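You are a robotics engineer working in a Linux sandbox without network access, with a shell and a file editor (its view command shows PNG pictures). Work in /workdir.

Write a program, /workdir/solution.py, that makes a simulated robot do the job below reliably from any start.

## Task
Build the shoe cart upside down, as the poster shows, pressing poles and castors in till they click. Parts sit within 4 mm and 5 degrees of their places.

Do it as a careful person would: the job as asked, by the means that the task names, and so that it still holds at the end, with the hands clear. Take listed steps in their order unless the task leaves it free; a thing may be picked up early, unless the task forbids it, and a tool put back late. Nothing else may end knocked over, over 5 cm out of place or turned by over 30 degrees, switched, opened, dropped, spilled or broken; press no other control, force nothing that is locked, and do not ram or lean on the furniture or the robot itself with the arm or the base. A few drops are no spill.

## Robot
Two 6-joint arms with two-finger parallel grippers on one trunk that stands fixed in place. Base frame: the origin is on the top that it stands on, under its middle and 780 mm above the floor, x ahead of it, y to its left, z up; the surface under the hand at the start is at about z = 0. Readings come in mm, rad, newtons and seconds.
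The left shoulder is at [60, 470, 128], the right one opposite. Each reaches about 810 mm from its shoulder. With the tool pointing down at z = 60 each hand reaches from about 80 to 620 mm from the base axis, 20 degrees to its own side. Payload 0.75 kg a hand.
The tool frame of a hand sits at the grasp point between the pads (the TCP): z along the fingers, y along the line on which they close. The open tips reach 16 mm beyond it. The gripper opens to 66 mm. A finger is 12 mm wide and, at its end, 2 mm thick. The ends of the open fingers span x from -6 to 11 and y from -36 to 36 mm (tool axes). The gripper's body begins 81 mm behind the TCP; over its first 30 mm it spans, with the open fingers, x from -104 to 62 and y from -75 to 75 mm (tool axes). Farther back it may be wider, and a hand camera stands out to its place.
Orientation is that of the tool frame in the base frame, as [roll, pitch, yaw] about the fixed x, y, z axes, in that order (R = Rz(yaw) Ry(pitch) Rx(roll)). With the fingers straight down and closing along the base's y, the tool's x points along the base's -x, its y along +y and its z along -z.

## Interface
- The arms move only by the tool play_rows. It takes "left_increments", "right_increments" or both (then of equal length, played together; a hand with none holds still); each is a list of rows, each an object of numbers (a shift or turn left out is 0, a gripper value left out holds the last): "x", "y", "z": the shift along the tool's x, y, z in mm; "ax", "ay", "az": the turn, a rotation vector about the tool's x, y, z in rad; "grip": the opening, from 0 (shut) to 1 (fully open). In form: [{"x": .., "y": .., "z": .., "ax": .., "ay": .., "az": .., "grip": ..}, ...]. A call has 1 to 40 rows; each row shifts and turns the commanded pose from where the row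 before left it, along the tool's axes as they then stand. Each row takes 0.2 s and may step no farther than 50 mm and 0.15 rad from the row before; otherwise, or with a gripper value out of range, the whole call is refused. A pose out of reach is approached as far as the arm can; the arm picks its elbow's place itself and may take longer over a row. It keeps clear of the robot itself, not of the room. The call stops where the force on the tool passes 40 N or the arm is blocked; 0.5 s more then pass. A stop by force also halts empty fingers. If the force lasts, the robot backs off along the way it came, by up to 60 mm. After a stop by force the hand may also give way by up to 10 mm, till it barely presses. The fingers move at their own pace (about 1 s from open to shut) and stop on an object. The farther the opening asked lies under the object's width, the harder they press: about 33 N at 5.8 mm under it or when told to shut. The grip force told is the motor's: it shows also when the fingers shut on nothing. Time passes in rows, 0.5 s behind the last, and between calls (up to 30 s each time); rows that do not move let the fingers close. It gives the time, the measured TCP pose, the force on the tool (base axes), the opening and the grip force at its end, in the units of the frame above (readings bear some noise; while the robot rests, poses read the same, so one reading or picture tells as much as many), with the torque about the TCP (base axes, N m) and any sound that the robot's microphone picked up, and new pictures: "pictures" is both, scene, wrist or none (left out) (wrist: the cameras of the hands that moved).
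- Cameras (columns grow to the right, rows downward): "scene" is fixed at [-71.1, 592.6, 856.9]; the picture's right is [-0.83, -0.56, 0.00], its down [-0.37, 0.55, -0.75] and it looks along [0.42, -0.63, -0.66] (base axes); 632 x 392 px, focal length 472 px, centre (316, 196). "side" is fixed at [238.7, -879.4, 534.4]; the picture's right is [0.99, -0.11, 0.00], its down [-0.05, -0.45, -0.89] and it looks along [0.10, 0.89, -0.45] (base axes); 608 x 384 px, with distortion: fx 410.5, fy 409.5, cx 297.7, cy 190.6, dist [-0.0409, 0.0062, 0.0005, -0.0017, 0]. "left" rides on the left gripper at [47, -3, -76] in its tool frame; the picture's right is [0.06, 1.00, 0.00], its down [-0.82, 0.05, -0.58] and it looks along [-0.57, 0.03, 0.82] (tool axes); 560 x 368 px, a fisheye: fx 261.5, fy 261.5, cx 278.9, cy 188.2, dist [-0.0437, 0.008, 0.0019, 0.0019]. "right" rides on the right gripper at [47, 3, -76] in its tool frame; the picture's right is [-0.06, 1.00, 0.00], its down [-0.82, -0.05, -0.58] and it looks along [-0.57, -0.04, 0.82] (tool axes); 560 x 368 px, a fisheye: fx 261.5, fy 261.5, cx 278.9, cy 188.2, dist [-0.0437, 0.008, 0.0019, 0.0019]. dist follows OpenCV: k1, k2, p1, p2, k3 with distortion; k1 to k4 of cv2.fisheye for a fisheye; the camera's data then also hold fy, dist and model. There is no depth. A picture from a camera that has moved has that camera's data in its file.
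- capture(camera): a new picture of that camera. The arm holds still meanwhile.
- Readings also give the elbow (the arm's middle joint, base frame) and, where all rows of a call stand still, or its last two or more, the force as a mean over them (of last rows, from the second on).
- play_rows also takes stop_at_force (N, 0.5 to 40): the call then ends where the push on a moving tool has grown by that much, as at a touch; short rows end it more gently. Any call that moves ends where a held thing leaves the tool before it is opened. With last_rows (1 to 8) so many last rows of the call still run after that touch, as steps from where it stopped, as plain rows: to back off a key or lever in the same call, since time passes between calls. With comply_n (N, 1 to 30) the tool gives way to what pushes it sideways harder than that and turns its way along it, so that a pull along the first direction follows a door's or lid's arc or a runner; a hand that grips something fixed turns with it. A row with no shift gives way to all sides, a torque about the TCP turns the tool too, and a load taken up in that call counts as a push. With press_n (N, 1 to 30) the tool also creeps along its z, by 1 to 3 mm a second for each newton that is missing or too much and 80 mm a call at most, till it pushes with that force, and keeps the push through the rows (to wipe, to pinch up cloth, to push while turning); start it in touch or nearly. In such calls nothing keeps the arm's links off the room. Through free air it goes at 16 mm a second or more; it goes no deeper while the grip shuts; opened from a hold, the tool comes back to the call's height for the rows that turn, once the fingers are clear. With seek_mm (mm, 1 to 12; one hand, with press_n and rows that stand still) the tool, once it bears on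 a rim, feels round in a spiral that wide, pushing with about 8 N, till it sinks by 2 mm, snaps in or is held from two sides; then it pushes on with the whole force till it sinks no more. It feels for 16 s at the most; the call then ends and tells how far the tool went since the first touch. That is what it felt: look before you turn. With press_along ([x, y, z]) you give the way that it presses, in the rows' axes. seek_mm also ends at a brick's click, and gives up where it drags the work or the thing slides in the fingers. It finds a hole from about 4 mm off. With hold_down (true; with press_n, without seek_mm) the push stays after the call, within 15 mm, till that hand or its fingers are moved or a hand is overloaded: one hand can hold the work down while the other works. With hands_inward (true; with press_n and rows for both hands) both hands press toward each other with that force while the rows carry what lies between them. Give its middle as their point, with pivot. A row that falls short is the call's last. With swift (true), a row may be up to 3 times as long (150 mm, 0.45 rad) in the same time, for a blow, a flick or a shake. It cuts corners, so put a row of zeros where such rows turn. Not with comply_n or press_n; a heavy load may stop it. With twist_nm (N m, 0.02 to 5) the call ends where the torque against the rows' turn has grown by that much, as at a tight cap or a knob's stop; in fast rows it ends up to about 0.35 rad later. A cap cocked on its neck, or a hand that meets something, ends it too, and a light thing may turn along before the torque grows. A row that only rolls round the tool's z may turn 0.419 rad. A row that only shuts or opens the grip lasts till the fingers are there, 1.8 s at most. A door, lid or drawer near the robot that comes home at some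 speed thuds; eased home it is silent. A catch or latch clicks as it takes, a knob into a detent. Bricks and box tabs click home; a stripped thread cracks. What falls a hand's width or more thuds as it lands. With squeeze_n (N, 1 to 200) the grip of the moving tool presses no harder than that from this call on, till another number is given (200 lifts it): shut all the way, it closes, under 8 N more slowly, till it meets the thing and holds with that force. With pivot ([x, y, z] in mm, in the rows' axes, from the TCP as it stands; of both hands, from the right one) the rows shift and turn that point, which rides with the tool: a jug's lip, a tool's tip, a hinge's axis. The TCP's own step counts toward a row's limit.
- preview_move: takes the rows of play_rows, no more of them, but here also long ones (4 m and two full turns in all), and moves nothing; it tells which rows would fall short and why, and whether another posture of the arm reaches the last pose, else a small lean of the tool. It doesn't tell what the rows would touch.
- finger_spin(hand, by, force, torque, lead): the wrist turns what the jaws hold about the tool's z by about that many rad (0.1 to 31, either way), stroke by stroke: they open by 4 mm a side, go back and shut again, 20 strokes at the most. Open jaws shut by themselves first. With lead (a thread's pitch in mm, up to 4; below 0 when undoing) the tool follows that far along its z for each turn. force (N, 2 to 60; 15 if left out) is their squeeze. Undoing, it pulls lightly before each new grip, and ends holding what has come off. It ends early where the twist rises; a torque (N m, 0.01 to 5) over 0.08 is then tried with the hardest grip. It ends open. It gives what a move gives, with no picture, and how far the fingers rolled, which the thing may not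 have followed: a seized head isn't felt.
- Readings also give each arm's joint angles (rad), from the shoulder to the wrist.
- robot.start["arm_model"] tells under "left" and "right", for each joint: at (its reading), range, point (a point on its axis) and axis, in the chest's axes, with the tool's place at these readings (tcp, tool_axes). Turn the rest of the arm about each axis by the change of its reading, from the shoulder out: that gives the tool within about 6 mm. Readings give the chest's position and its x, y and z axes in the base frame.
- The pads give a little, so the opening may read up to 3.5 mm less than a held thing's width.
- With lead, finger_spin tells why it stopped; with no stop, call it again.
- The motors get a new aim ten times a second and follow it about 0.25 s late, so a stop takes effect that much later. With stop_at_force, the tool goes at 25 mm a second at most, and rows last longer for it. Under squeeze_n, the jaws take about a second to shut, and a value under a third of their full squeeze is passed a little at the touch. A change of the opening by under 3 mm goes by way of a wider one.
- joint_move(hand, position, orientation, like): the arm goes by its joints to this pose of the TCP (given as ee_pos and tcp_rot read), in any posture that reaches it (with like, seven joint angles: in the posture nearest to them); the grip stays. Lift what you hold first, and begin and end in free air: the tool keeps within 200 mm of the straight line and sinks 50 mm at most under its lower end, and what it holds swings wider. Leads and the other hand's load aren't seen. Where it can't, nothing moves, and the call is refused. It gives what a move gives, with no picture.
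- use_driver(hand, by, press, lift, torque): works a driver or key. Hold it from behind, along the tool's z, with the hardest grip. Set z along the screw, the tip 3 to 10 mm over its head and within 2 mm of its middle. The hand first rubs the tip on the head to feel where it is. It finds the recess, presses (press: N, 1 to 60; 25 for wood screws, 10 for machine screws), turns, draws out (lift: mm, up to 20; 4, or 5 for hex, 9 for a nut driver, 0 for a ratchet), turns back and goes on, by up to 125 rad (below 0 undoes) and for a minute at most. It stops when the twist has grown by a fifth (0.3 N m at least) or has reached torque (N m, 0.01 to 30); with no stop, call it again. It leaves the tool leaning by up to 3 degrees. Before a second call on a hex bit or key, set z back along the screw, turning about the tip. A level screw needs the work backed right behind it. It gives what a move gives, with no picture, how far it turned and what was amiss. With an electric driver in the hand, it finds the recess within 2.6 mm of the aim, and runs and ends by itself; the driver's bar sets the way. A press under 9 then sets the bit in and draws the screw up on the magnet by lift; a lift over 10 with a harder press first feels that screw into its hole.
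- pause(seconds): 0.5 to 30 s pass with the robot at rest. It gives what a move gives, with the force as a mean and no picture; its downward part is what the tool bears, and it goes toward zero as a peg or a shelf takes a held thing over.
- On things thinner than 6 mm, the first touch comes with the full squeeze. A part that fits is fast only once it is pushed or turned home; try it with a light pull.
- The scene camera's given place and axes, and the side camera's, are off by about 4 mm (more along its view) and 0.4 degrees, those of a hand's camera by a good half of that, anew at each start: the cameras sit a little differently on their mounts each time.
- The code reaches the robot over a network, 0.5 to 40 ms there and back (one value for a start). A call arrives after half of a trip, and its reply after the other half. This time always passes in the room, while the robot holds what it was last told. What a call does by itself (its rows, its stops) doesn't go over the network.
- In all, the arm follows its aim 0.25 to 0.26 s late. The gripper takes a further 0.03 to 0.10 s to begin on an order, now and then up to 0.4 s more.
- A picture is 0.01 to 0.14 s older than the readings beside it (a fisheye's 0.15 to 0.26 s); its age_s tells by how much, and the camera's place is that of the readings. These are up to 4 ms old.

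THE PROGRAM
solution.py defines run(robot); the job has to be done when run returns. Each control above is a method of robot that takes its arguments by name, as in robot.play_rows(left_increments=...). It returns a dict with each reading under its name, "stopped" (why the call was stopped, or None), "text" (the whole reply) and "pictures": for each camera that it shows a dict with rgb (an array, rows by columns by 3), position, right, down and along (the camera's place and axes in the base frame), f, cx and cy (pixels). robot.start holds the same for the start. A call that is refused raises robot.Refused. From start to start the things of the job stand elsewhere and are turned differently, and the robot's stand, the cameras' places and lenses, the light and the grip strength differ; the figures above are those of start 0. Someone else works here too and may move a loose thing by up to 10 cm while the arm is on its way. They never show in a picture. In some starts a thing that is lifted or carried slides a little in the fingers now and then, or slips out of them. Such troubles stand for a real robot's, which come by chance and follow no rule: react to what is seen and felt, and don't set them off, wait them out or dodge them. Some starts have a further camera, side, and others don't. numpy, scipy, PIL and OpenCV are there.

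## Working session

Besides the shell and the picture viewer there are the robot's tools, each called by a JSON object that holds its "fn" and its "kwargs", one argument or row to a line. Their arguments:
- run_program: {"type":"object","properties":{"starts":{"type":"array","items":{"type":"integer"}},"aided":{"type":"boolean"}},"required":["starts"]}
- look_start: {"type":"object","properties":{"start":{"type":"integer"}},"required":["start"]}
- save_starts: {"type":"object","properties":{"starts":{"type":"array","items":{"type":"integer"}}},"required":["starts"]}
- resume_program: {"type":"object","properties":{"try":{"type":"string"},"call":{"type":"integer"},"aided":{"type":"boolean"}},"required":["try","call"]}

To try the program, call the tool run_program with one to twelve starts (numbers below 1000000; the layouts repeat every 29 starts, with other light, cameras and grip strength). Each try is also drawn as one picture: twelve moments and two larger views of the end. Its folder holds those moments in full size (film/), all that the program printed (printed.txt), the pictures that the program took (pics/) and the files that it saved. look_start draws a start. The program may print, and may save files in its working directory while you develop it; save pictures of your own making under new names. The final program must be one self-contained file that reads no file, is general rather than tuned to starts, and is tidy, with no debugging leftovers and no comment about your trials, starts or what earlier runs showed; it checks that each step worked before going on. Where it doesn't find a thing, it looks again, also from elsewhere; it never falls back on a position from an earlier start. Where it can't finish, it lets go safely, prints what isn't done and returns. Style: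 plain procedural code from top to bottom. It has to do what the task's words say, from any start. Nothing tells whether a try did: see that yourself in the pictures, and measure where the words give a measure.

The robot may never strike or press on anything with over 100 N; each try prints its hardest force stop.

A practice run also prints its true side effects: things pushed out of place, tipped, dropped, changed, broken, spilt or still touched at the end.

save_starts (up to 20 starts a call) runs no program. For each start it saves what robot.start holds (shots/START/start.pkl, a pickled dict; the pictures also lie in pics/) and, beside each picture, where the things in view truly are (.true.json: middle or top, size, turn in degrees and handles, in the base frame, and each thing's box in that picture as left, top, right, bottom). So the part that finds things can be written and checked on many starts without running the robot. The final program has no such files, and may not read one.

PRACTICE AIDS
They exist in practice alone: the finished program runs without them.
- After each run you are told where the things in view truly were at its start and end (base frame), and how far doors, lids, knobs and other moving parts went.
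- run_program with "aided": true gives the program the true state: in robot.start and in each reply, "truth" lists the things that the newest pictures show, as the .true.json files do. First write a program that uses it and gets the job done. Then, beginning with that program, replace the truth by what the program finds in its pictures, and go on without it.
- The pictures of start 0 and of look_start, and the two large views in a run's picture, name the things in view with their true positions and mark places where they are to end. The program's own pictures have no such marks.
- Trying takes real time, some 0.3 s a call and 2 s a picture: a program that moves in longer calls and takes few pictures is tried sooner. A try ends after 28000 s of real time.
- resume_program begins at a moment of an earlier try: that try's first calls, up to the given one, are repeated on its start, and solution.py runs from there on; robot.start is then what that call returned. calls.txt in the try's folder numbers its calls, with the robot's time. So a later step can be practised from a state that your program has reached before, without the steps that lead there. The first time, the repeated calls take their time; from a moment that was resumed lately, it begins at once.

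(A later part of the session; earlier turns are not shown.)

View /workdir/v/a.png

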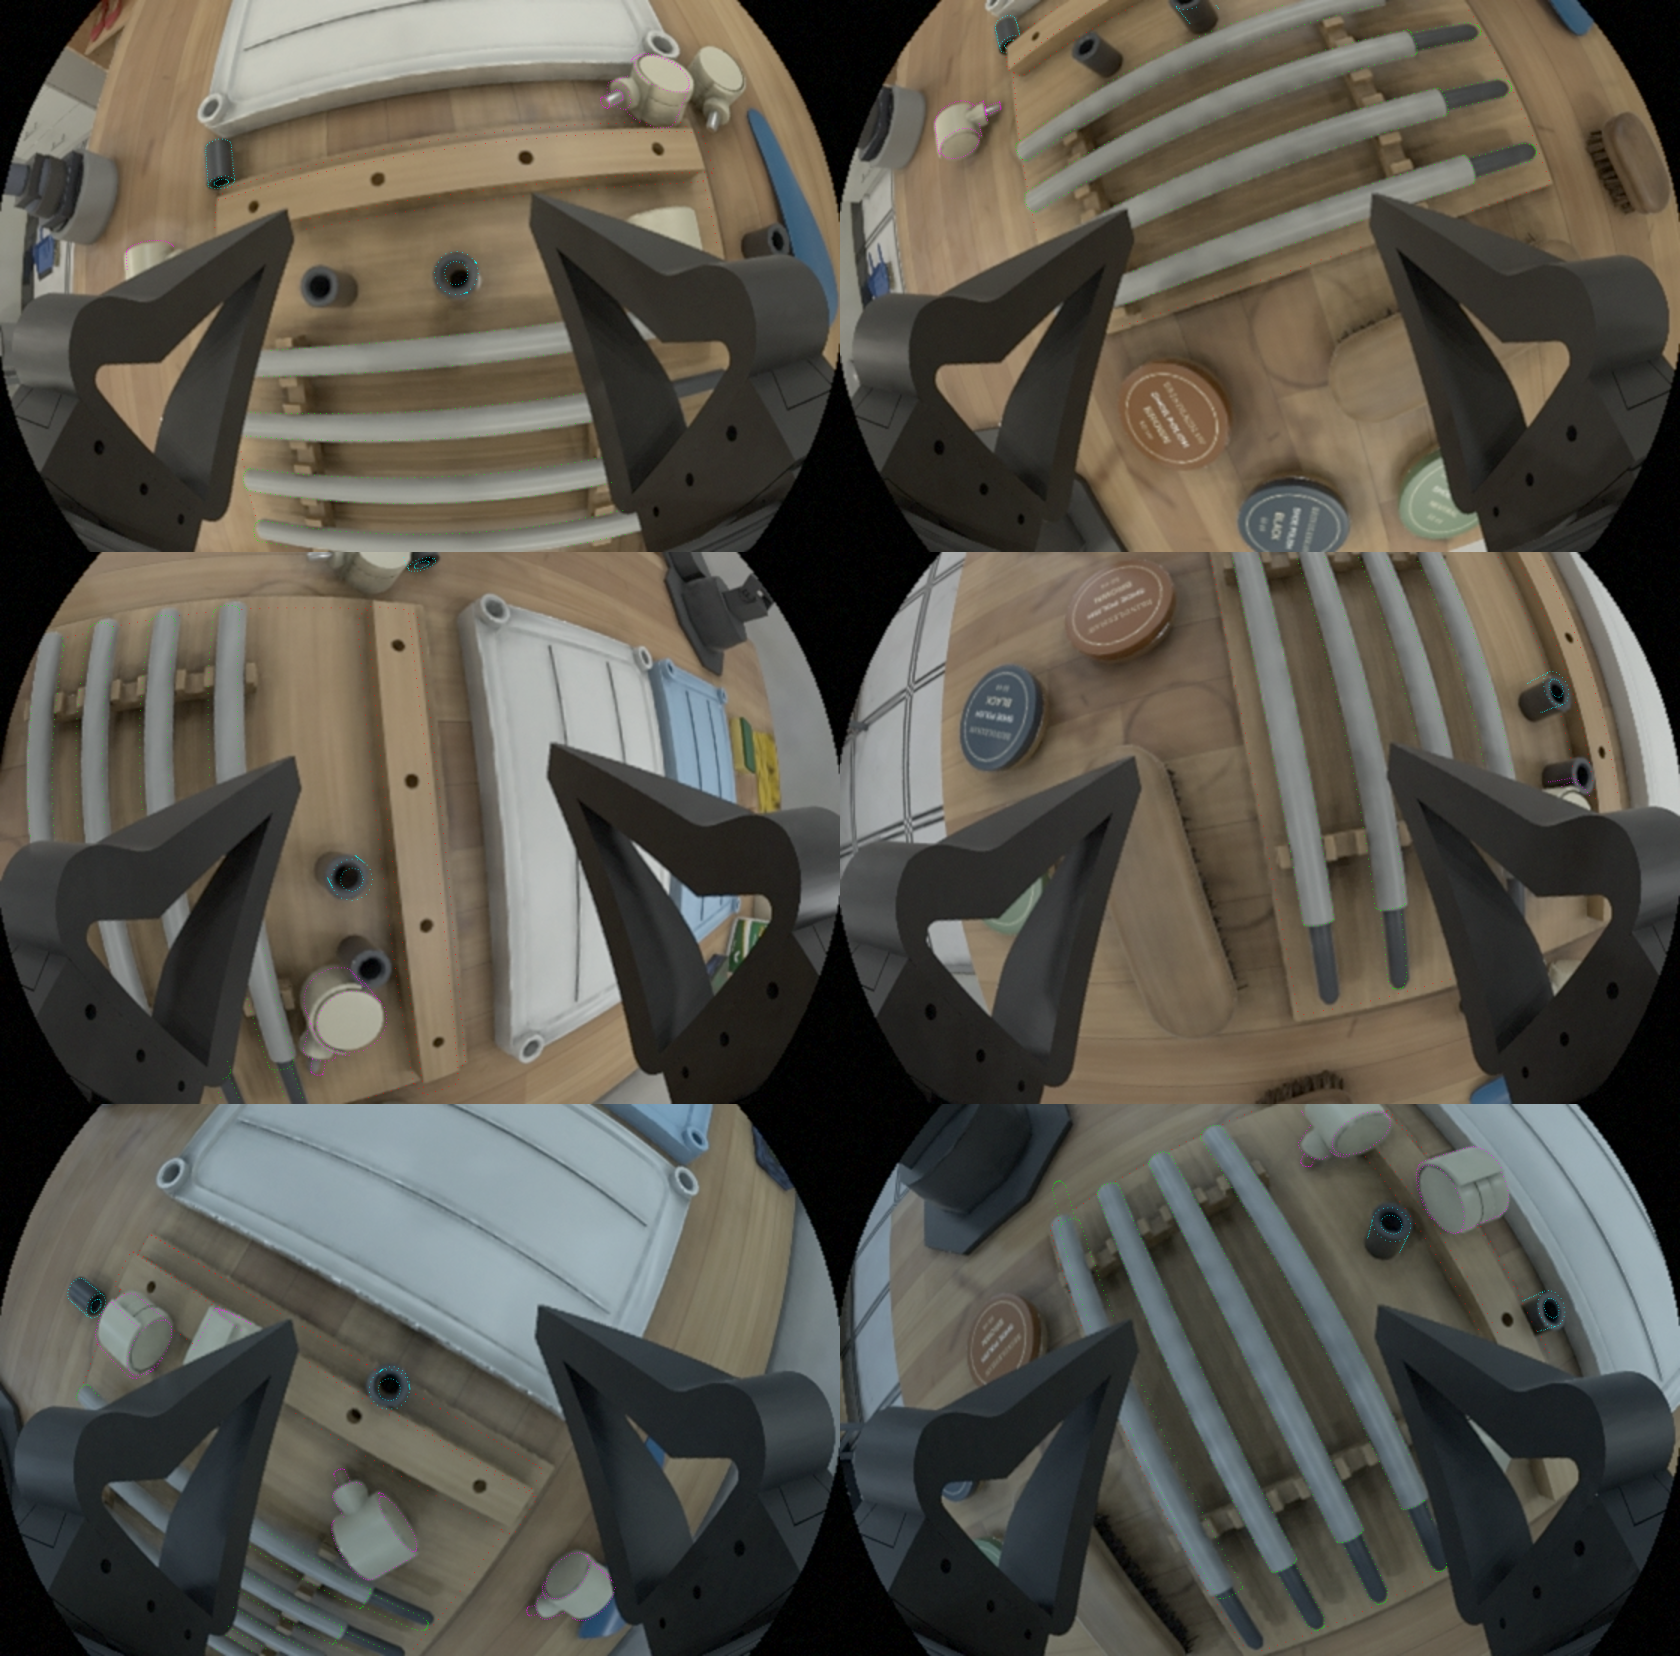

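```bash
cd /workdir; ls; wc -l src/*.py
```

```text
__pycache__
base.py
build.py
cal0.pkl
cal6.pkl
castors.pkl
close.pkl
core.py
data.py
dev.py
exp.py
hooks.py
job.py
mont.py
mot.py
o5.txt
o6.txt
obs.pkl
off.py
pics
runs
see.py
shots
solution.py
src
start0
survey.pkl
t1.py
t10.py
t11.py
t12.py
t13.py
t14.py
t15.py
t15b.py
t16.py
t17.py
t18.py
t19.py
t2.py
t20.py
t21.py
t22.py
t23.py
t24.py
t3.py
t4.py
t5.py
t6.py
t7.py
t8.py
t9.py
tab.py
v
vis.py
  108 src/10_geometry.py
  149 src/20_shapes.py
  106 src/30_arm.py
  142 src/40_paths.py
  106 src/50_motion.py
  304 src/60_vision.py
  176 src/70_find.py
  107 src/75_calibrate.py
   97 src/78_survey.py
   19 src/95_job.py
 1314 total
```

```bash
cd /workdir; cat src/10_*.py src/20_*.py src/30_*.py src/40_*.py
```

```text
"""Builds the shoe cart upside down: four poles into the white shelf, the blue shelf onto the
poles, then a sleeve and a castor at each corner.

Everything is located by fitting shape models to the edges in the pictures. The same fits
calibrate the arms, and guide each part onto its seat while the free hand's camera watches.
Lengths are in mm, angles in rad, and poses are 4x4 matrices (or stacks of them).
"""
from functools import lru_cache
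from itertools import permutations, product
from types import SimpleNamespace as Record

import cv2
import numpy as np
from numpy.linalg import inv, norm
from scipy.optimize import least_squares
from scipy.spatial import ConvexHull
from scipy.spatial.transform import Rotation

DEG = np.pi / 180
S = Record()  # all that is known of the robot and the parts; filled in by begin()


class Trouble(Exception):
    """A step did not work out."""


# ---------------------------------------------------------------- geometry

def unit(v):
    return v / np.maximum(norm(v, axis=-1, keepdims=True), 1e-12)


def grid(*axes):
    """All combinations of the given values, one to a row."""
    return np.stack(np.meshgrid(*axes, indexing="ij"), -1).reshape(-1, len(axes)).astype(float)


def steps(first, last, step):
    return np.arange(first, last + step / 2, step)


def frame(rotation, position):
    T = np.zeros(np.broadcast_shapes(np.shape(rotation)[:-2], np.shape(position)[:-1]) + (4, 4))
    T[..., :3, :3], T[..., :3, 3], T[..., 3, 3] = rotation, position, 1
    return T


def at(position):
    return frame(np.eye(3), position)


def shift(x=0, y=0, z=0):
    return at(np.stack(np.broadcast_arrays(x, y, z), -1))


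def turn(axis, angle):
    i, j = (axis + 1) % 3, (axis + 2) % 3
    T = np.zeros(np.shape(angle) + (4, 4))
    T[..., axis, axis] = T[..., 3, 3] = 1
    T[..., i, i] = T[..., j, j] = np.cos(angle)
    T[..., j, i], T[..., i, j] = np.sin(angle), -np.sin(angle)
    return T


def rx(angle):
    return turn(0, angle)


def ry(angle):
    return turn(1, angle)


def rz(angle):
    return turn(2, angle)


def twist(x):
    """The pose for a shift and a rotation vector."""
    x = np.array(x, float)
    return frame(Rotation.from_rotvec(x[..., 3:]).as_matrix(), x[..., :3])


def untwist(T):
    return np.concatenate([T[..., :3, 3], Rotation.from_matrix(T[..., :3, :3]).as_rotvec()], -1)


def apply(T, points):
    return np.asarray(points, float) @ np.swapaxes(T[..., :3, :3], -1, -2) + T[..., None, :3, 3]


def heading(T):
    return np.arctan2(T[1, 0], T[0, 0])


def raised(T, height):
    return shift(z=height) @ T


def backed(T, length):
    return T @ shift(z=-length)


def between(A, B, share):
    """Poses on the straight way from A to B."""
    x = untwist(inv(A) @ B)
    return A @ twist(np.multiply.outer(share, x))


# ---------------------------------------------------------------- shapes

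def block(x, y, z, corner=0):
    """A box over the given ranges, its upright edges rounded: its middle, half sizes, radius."""
    low, high = np.array([x, y, z], float).T
    return at((low + high) / 2), (high - low) / 2 - [corner, corner, 0], corner


def rod(radius, z, x=0, y=0):
    return block((x - radius, x + radius), (y - radius, y + radius), z, radius)


def moved(T, one):
    return (T @ one[0],) + one[1:]


def ring(radius, z, x=0, y=0, angles=steps(0, 345, 15) * DEG):
    return np.c_[x + radius * np.cos(angles), y + radius * np.sin(angles), np.full(len(angles), z)]


def hull(*points, creased=True):
    """A convex solid: its face planes, and its edges as two ends and two face normals each."""
    points = np.vstack(points)
    convex = ConvexHull(points)
    face, k = np.nonzero(convex.neighbors > np.arange(len(convex.neighbors))[:, None])
    normals = convex.equations[:, :3]
    edges = np.stack([points[convex.simplices[face, (k + 1) % 3]],
                      points[convex.simplices[face, (k + 2) % 3]],
                      normals[face], normals[convex.neighbors[face, k]]], 1)
    bend = (edges[:, 2] * edges[:, 3]).sum(1)
    middle = points.mean(0)
    return Record(points=points, planes=np.unique(convex.equations.round(5), axis=0),
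                  edges=edges[bend < .9999], crease=creased & (bend[bend < .9999] < .6),
                  middle=middle, radius=norm(points - middle, axis=1).max())


def block_hull(one, creased=True):
    T, half, corner = one
    rims = [ring(corner, z, x, y) for x, y, z in grid(*zip(-half, half))]
    return hull(apply(T, np.unique(np.vstack(rims), axis=0)), creased=creased)


def block_balls(one):
    """Balls (x, y, z, radius) that fill a block."""
    T, half, corner = one
    half = half + [corner, corner, 0]
    radius = half.min()
    counts = np.ceil(2 * (half - radius) / max(1.4 * radius, 9)).astype(int) + 1
    centres = grid(*[np.linspace(-a, a, n) for a, n in zip(half - radius, counts)])
    return np.c_[apply(T, centres), np.full(len(centres), radius)]


def loop(points, normal):
    """A closed line drawn on a face."""
    return np.stack([points, np.roll(points, -1, 0), np.broadcast_to(normal, points.shape)], 1)


def shape(blocks, solids=None, lines=(), step=3, colour=None):
    """Blocks and balls serve to keep clear of a thing, the rest to recognise it."""
    solids = [block_hull(b) for b in blocks] if solids is None else solids
    for one, other in permutations(solids, 2):
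        outside = (one.edges[:, :2].mean(1) @ other.planes[:, :3].T + other.planes[:, 3]).max(1) > -.1
        one.edges, one.crease = one.edges[outside], one.crease[outside]
    return Record(blocks=blocks, balls=np.vstack([block_balls(b) for b in blocks]), solids=solids,
                  lines=np.vstack([np.zeros((0, 3, 3)), *lines]), step=step, colour=colour)


def shelf_shape(bore, colour):
    slab = block((-180, 180), (-115, 115), (0, 24.2), 13)
    bosses = [rod(13.4, (24.2, SHELF_TOP), x, y) for x, y in SOCKETS]
    return shape([slab] + bosses, [block_hull(slab, False)] + [block_hull(b) for b in bosses],
                 [loop(ring(bore, 33, x, y), (0, 0, 1)) for x, y in SOCKETS], 5, colour)


def pole_shape():
    tube, tip = rod(8, (0, 260)), rod(5.5, (260, 308))
    point = hull(ring(5.5, 260), ring(5.5, 302), ring(3.5, 308))
    return shape([tube, tip], [block_hull(tube), point], step=4, colour=GREY)


def sleeve_shape():
    bores = [loop(ring(6, 0), (0, 0, -1)), loop(ring(6, 34), (0, 0, 1))]
    return shape([rod(11, (0, 34))], lines=bores, step=2.5, colour=BLACK)


def castor_shape():
    wheels, stem = moved(AXLE, rod(20, (-17.1, 17.1))), rod(3.9, (0, 15))
    arc = np.linspace(82, 276, 19) * DEG
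    hood = hull(*[apply(AXLE, ring(22.4, z, angles=arc)) for z in (-16.8, 16.8)], creased=False)
    solids = [block_hull(wheels), hood, hull(ring(10.2, 15), ring(7.8, 38.4)), block_hull(stem)]
    return shape([moved(AXLE, rod(21.5, (-17.5, 17.5))), rod(10.2, (15, 36)), stem], solids,
                 step=2.5, colour=CREAM)


def rack_shape():
    """The board with the poles' cradles and the castors' bar, about the middle of the poles."""
    board, bar = block((-175, 167), (-80, 190), (-28, -20)), block((-165, 165), (145, 173), (-20, 0))
    cradles = [block((x - 6, x + 6), (-74, 74), (-20, -3)) for x in (-112, 67)]
    return shape([board, bar] + cradles, [block_hull(board), block_hull(bar)], step=6, colour=WOOD)


@lru_cache(None)
def finger_shape(gap):
    """Both fingers in the tool frame, at an opening of so many whole mm."""
    pieces = [((-3, 9.5), (0, 4), (9, 17)), ((-6, 12.5), (0, 8), (-2, 9)),
              ((-10, 16), (0, 13), (-18, -2)), ((-15, 21), (0, 21), (-38, -18)),
              ((-19, 26), (4, 30), (-81, -38))]
    blade = np.array([(8.4, 0, 17), (-1.5, 0, 17), (8.4, 1.5, 17), (-1.5, 1.5, 17), (21, 6, -38),
                      (21, 21, -38), (-19, 6.5, -57), (-19, 22, -57), (10, 6, -60)])
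    knuckle = np.vstack([ring(12, y, 14, -48)[:, [0, 2, 1]] for y in (7.5, 30)])
    root = grid((-19, 23), (7, 28), (-57, -75))
    blocks = [block(x, sorted(side * (np.array(y) + gap / 2)), z)
              for side in (1, -1) for x, y, z in pieces]
    solids = [hull((points + [0, gap / 2, 0]) * [1, side, 1], creased=False)
              for points in (blade, knuckle, root) for side in (1, -1)]
    return shape(blocks, solids)


# A part's frame has z up as the part is fitted, and its origin at the part's lower end.
SOCKETS = np.array([(166.2, 101.3), (166.2, -101.3), (-166.2, 101.3), (-166.2, -101.3)])
SHELF_TOP = 34
AXLE = shift(11.7, 0, 46.2) @ rx(90 * DEG)  # the frame of a castor's wheels, z along the axle
# Colours: brightness, redness and greenness against the white shelf (as logarithms), and their spread.
WHITE = (-.1, .02, 0), (.4, .13, .05)
BLUE = (-.2, -.35, .02), (.45, .17, .06)
GREY = (-.5, .01, 0), (.28, .12, .04)
BLACK = (-1.85, -.02, -.015), (.6, .17, .06)
CREAM = (-.3, .18, .047), (.45, .11, .03)
WOOD = (-.68, .49, .03), (.6, .2, .06)
SHAPES = {"white shelf": shelf_shape(8.3, WHITE), "blue shelf": shelf_shape(6.4, BLUE),
          "pole": pole_shape(), "sleeve": sleeve_shape(), "castor": castor_shape(),
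          "rack": rack_shape()}
# The cylinder by which a small part is first recognised, and where it is in the part.
DRUMS = {"sleeve": (shape([rod(11, (-17, 17))], step=2.5, colour=BLACK), shift(z=17)),
         "castor": (shape([rod(21.4, (-17, 17))], step=3.5, colour=CREAM), AXLE)}

PALM = shape([block((-25, 25), (-76, 76), (-117, -81)), block((28, 64), (-12, 12), (-102, -76)),
              block((-42, 20), (-22, 22), (-152, -117)), block((-122, -40), (-22, 22), (-152, -98)),
              rod(42, (-240, -150))])
FOREARM = shape([rod(34, (0, 270)), rod(45, (-40, 110))])
UPPER_ARM = shape([rod(48, (190, 330))])
ARM_BASE = shape([rod(105, (-128, -105)), rod(70, (-105, 45))])
MAST = shape([rod(55, (0, 105)), moved(shift(10, 0, 85) @ ry(-19 * DEG), rod(25, (0, 700)))])

# The table, the wall, the lamp over the table and the corner in which the tall things stand.
ROOM = [block((-300, 900), (-1200, 1200), (-100, 0)), block((745, 900), (-1200, 1200), (0, 1200)),
        block((560, 750), (-200, 600), (600, 1200)), block((555, 750), (405, 1200), (0, 280))]


# ---------------------------------------------------------------- the arms' kinematics

OTHER = {"left": "right", "right": "left"}
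SENSE = {"left": -1, "right": 1}
SHOULDER = {"left": shift(60, 470, 128), "right": shift(60, -470, 128)}
UPPER_LENGTH, FOREARM_LENGTH, HAND_LENGTH, ELBOW_OFFSET = 305.94, 300, 199.7, .1974
# The ranges used keep the elbow bent, and the wrist on one side of its singularity.
LOW = np.array([-1.6, -1.5, .48, -2.95, .3, -2.95])
HIGH = np.array([2.4, 1.15, 2.8, 2.95, 2.12, 2.95])
REST = np.array([-.1, -.55, 1.75, 0, 1.75, 0])
BACKLASH = np.array([.25, .14, .13, .22, .15, .5]) * DEG
STIFFNESS = np.array([100, 200, 400, 72, 125, 30])  # N m / rad

# An arm's errors: six joint offsets, the sag of shoulder and elbow, the tool's shift and tilt,
# and the base's shift and tilt.
ERROR_SPREAD = np.array([.02, .008, .008, .04, .04, .04, .01, .01,
                         1.5, 1.5, 3, .003, .003, 4, 4, 3, .003, .003])


def links(hand, q):
    """The frames of the upper arm, the forearm and the tool, for joints as they are read."""
    q, sense = np.moveaxis(q, -1, 0), SENSE[hand]
    upper = SHOULDER[hand] @ rz(sense * q[0]) @ ry(q[1] + ELBOW_OFFSET)
    fore = upper @ shift(z=UPPER_LENGTH) @ ry(q[2] - ELBOW_OFFSET)
    wrist = fore @ shift(z=FOREARM_LENGTH) @ rz(sense * q[3]) @ ry(q[4]) @ rz(sense * q[5])
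    return upper, fore, wrist @ shift(z=HAND_LENGTH)


def read_pose(hand, q):
    return links(hand, q)[2]


def leverage(q):
    """How strongly the arm's weight turns each joint."""
    q = np.moveaxis(q, -1, 0)
    sin, cos = np.sin(q[1] + q[2]), np.cos(q[1] + q[2])
    elbow = sin + .27 * (sin * np.cos(q[4]) + cos * np.sin(q[4]) * np.cos(q[3]))
    return np.stack([0 * sin, elbow + 1.2 * np.sin(q[1] + ELBOW_OFFSET), elbow,
                     sin * np.sin(q[3]) * np.sin(q[4]),
                     sin * np.cos(q[3]) * np.cos(q[4]) + cos * np.sin(q[4]), 0 * sin], -1)


def joint_errors(q, errors):
    return errors[:6] + leverage(q) * [0, .5 * errors[6], .4 * errors[7], .004, -.007, 0]


def end_errors(hand, errors):
    """How the arm's base and its tool lie off their places."""
    base = SHOULDER[hand] @ twist(np.r_[errors[13:], 0]) @ inv(SHOULDER[hand])
    return base, twist(np.r_[errors[8:13], 0])


def true_pose(hand, q, errors=None):
    errors = S.errors[hand] if errors is None else errors
    base, tip = end_errors(hand, errors)
    return base @ read_pose(hand, q + joint_errors(q, errors)) @ tip


def tool(hand):
    return true_pose(hand, S.q[hand])


def posture(hand, T):
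    """The joint readings at which the tool truly is at T, and whether the arm can take them."""
    base, tip = end_errors(hand, S.errors[hand])
    T, sense = inv(base @ SHOULDER[hand]) @ T @ inv(tip), SENSE[hand]
    x, y, z = np.moveaxis(backed(T, HAND_LENGTH)[..., :3, 3], -1, 0)
    a, b, c = UPPER_LENGTH, FOREARM_LENGTH, np.sqrt(x * x + y * y + z * z)
    yaw, lean = np.arctan2(y, x), np.arctan2(np.hypot(x, y), z)
    upper = lean - np.arccos(np.clip((a * a + c * c - b * b) / (2 * a * c), -1, 1))
    fore = lean + np.arccos(np.clip((b * b + c * c - a * a) / (2 * b * c), -1, 1))
    W = ry(-fore) @ rz(-yaw) @ T
    q = np.stack([sense * yaw, upper - ELBOW_OFFSET, fore - upper + ELBOW_OFFSET,
                  sense * np.arctan2(W[..., 1, 2], W[..., 0, 2]),
                  np.arccos(np.clip(W[..., 2, 2], -1, 1)),
                  sense * np.arctan2(W[..., 2, 1], -W[..., 2, 0])], -1)
    q = q - joint_errors(q, S.errors[hand])
    return q, ((q > LOW) & (q < HIGH)).all(-1)


def strain(q):
    """A cost that grows as a posture nears the ends of the joints' ranges."""
    room = np.minimum(q - LOW, HIGH - q) / [.2, .2, .6, .3, .3, .3]
    return (np.clip(1 - room, 0, 1) ** 2).sum(-1)


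def jacobian(hand, q):
    """The tool's motion (m) for each joint's turn."""
    poses = read_pose(hand, q + np.vstack([np.zeros(6), 1e-4 * np.eye(6)]))
    return (poses[1:, :3, 3] - poses[0, :3, 3]) * 10


def bend_under(hand, q, force):
    """How far the joints give to a force on the tool."""
    return jacobian(hand, q) @ force / STIFFNESS


def lead(hand, q, way):
    """How far the command has to lie beyond the joints for weight and for friction."""
    lever = leverage(q)
    weight = lever * [0, -14.5, 0, 6, -4.8, 0] + [0, 0, -6.5, 0, 0, 0]
    friction = [3.2, 8, 5.7, 3.2, 4, 4.5] + np.abs(lever) * [0, 7, 2.5, 3, 0, 0]
    load = WEIGHT[S.held[hand].kind] if S.held[hand] else 0
    return (weight + way * friction) / 1000 + way * BACKLASH + bend_under(hand, q, [0, 0, load])


# ---------------------------------------------------------------- what stands where

WEIGHT = {"blue shelf": 4, "pole": .6, "sleeve": .1, "castor": .3}  # N
MIDDLE = {"white shelf": 17, "blue shelf": 17, "pole": 154, "sleeve": 17, "castor": 40, "rack": 0}
FIXTURES = [(MAST, np.eye(4))] + [(ARM_BASE, SHOULDER[hand]) for hand in OTHER]


def new_part(kind, pose):
    """A part's pose is given in the frame of what it is on: the table, the cart or a hand."""
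    part = Record(kind=kind, on="table", pose=pose, corner=None, misses=0)
    S.parts.append(part)
    return part


def place_of(part):
    if part.on == "table":
        return part.pose
    return (S.white.pose if part.on == "cart" else tool(part.on)) @ part.pose


def middle_of(part):
    return (place_of(part) @ shift(z=MIDDLE[part.kind]))[:3, 3]


def body(part):
    return SHAPES[part.kind], place_of(part)


def hand_bodies(T, gap):
    return [(finger_shape(round(gap)), T), (PALM, T)]


def arm_bodies(hand, q=None):
    q = S.q[hand] if q is None else q
    upper, fore, _ = links(hand, q)
    return [(UPPER_ARM, upper), (FOREARM, fore)] + hand_bodies(true_pose(hand, q), opening(hand))


def blocks_of(bodies):
    return [moved(T, one) for form, T in bodies for one in form.blocks]


def obstacles(hand=None, but=None):
    """The blocks that an arm has to keep clear of; with no hand named, the arms are left out."""
    bodies = FIXTURES + (arm_bodies(OTHER[hand]) if hand else [])
    bodies += [body(part) for part in S.parts if part is not but
               and (part.on not in OTHER or part.on == OTHER.get(hand))]
    return ROOM + blocks_of(bodies)


def clearance(balls, blocks, far=40):
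    """For each set of balls, its least distance from the blocks, told up to far."""
    flat = balls.reshape(-1, 4).T.astype(np.float32)
    least = np.full(flat.shape[1], far, np.float32)
    reach = flat[3] + far
    for T, half, corner in blocks:
        extent = np.abs(T[:3, :3]) @ (half + [corner, corner, 0])
        near = np.flatnonzero(np.abs(flat[1] - np.float32(T[1, 3])) - reach < extent[1])
        for k in (2, 0):
            near = near[np.abs(flat[k, near] - T[k, 3]) - reach[near] < extent[k]]
        if len(near):
            x, y, z = np.abs(T[:3, :3].T @ (flat[:3, near] - T[:3, 3:])) - half[:, None]
            side = np.hypot(x.clip(0), y.clip(0)) + np.maximum(x, y).clip(None, 0) - corner
            distance = np.hypot(side.clip(0), z.clip(0)) + np.maximum(side, z).clip(None, 0)
            least[near] = np.minimum(least[near], distance - flat[3, near])
    return least.reshape(balls.shape[:-1]).min(-1)


def balls_at(form, T, pad=0):
    centres = apply(T, form.balls[:, :3])
    return np.concatenate([centres, 0 * centres[..., :1] + form.balls[:, 3:] + pad], -1)


def arm_clearance(hand, q, gap, blocks, load=None, in_transit=False):
    """The room round an arm at q. Only in transit must fingers and load stay over the clutter."""
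    upper, fore, _ = links(hand, q)
    T, clutter = true_pose(hand, q), [moved(shift(z=S.clutter_height), ROOM[0])]
    bulk = np.concatenate([balls_at(UPPER_ARM, upper, 6), balls_at(FOREARM, fore, 6),
                           balls_at(PALM, T, 6)], -2)
    fine = [balls_at(finger_shape(round(gap)), T)]
    fine += [balls_at(SHAPES[load.kind], T @ load.pose)] if load else []
    if in_transit:
        return clearance(np.concatenate([bulk] + fine, -2), blocks + clutter)
    return np.minimum(clearance(bulk, blocks + clutter),
                      clearance(np.concatenate(fine, -2), blocks))


# ---------------------------------------------------------------- paths

JOINT_SCALE = np.array([550, 550, 450, 220, 260, 130])  # roughly how far the hand sweeps, mm / rad


def sweep(a, b):
    return norm((a - b) * JOINT_SCALE, axis=-1)


def route(hand, goal, margin):
    """Postures that lead to the goal with the margin kept, or None. Two random trees are grown."""
    blocks, start = obstacles(hand), S.q[hand].copy()

    def room(q):
        return arm_clearance(hand, q, opening(hand), blocks, S.held[hand], True)

    ends = np.array([start, goal])
    room_at_ends = room(ends) - 1.5

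    def free_part(a, b):
        """The postures from a toward b that are free, and whether they get there."""
        q = np.linspace(a, b, int(sweep(a, b) / margin) + 2)[1:]
        needed = (room_at_ends + .12 * sweep(q[:, None], ends)).min(1).clip(None, margin)
        count = np.r_[room(q) >= needed, False].argmin()
        return q[:count], count == len(q)

    def grow(tree, target, length):
        k = sweep(np.array([branch[-1] for branch in tree]), target).argmin()
        root = tree[k][-1]
        share = min(1, length / max(sweep(root, target), 1e-6))
        q, arrived = free_part(root, root + (target - root) * share)
        if len(q):
            tree.append(tree[k] + [q[-1]])
        return len(q) > 0, arrived

    trees, path = ([[start]], [[goal]]), None
    for k in range(900):
        near, far = trees[k % 2], trees[1 - k % 2]
        centre = ends[S.random.integers(2)] if k % 3 else REST
        sample = np.clip(centre + S.random.normal(size=6) * [.4, .4, .4, .8, .6, .8], LOW, HIGH)
        if (k == 0 or grow(near, sample, 220)[0]) and grow(far, near[-1][-1], np.inf)[1]:
            path = trees[0][-1] + trees[1][-1][-2::-1]
            break
    for _ in range(30 if path else 0):
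        if len(path) < 3:
            break
        i, j = sorted(S.random.choice(len(path) - 1, 2, replace=False))
        a, b = (path[k] + (path[k + 1] - path[k]) * S.random.random() for k in (i, j))
        if free_part(path[i], path[j + 1])[1]:
            path = path[:i + 1] + path[j + 1:]
        elif free_part(a, b)[1]:
            path = path[:i + 1] + [a, b] + path[j + 1:]
    return path and path[1:]
```

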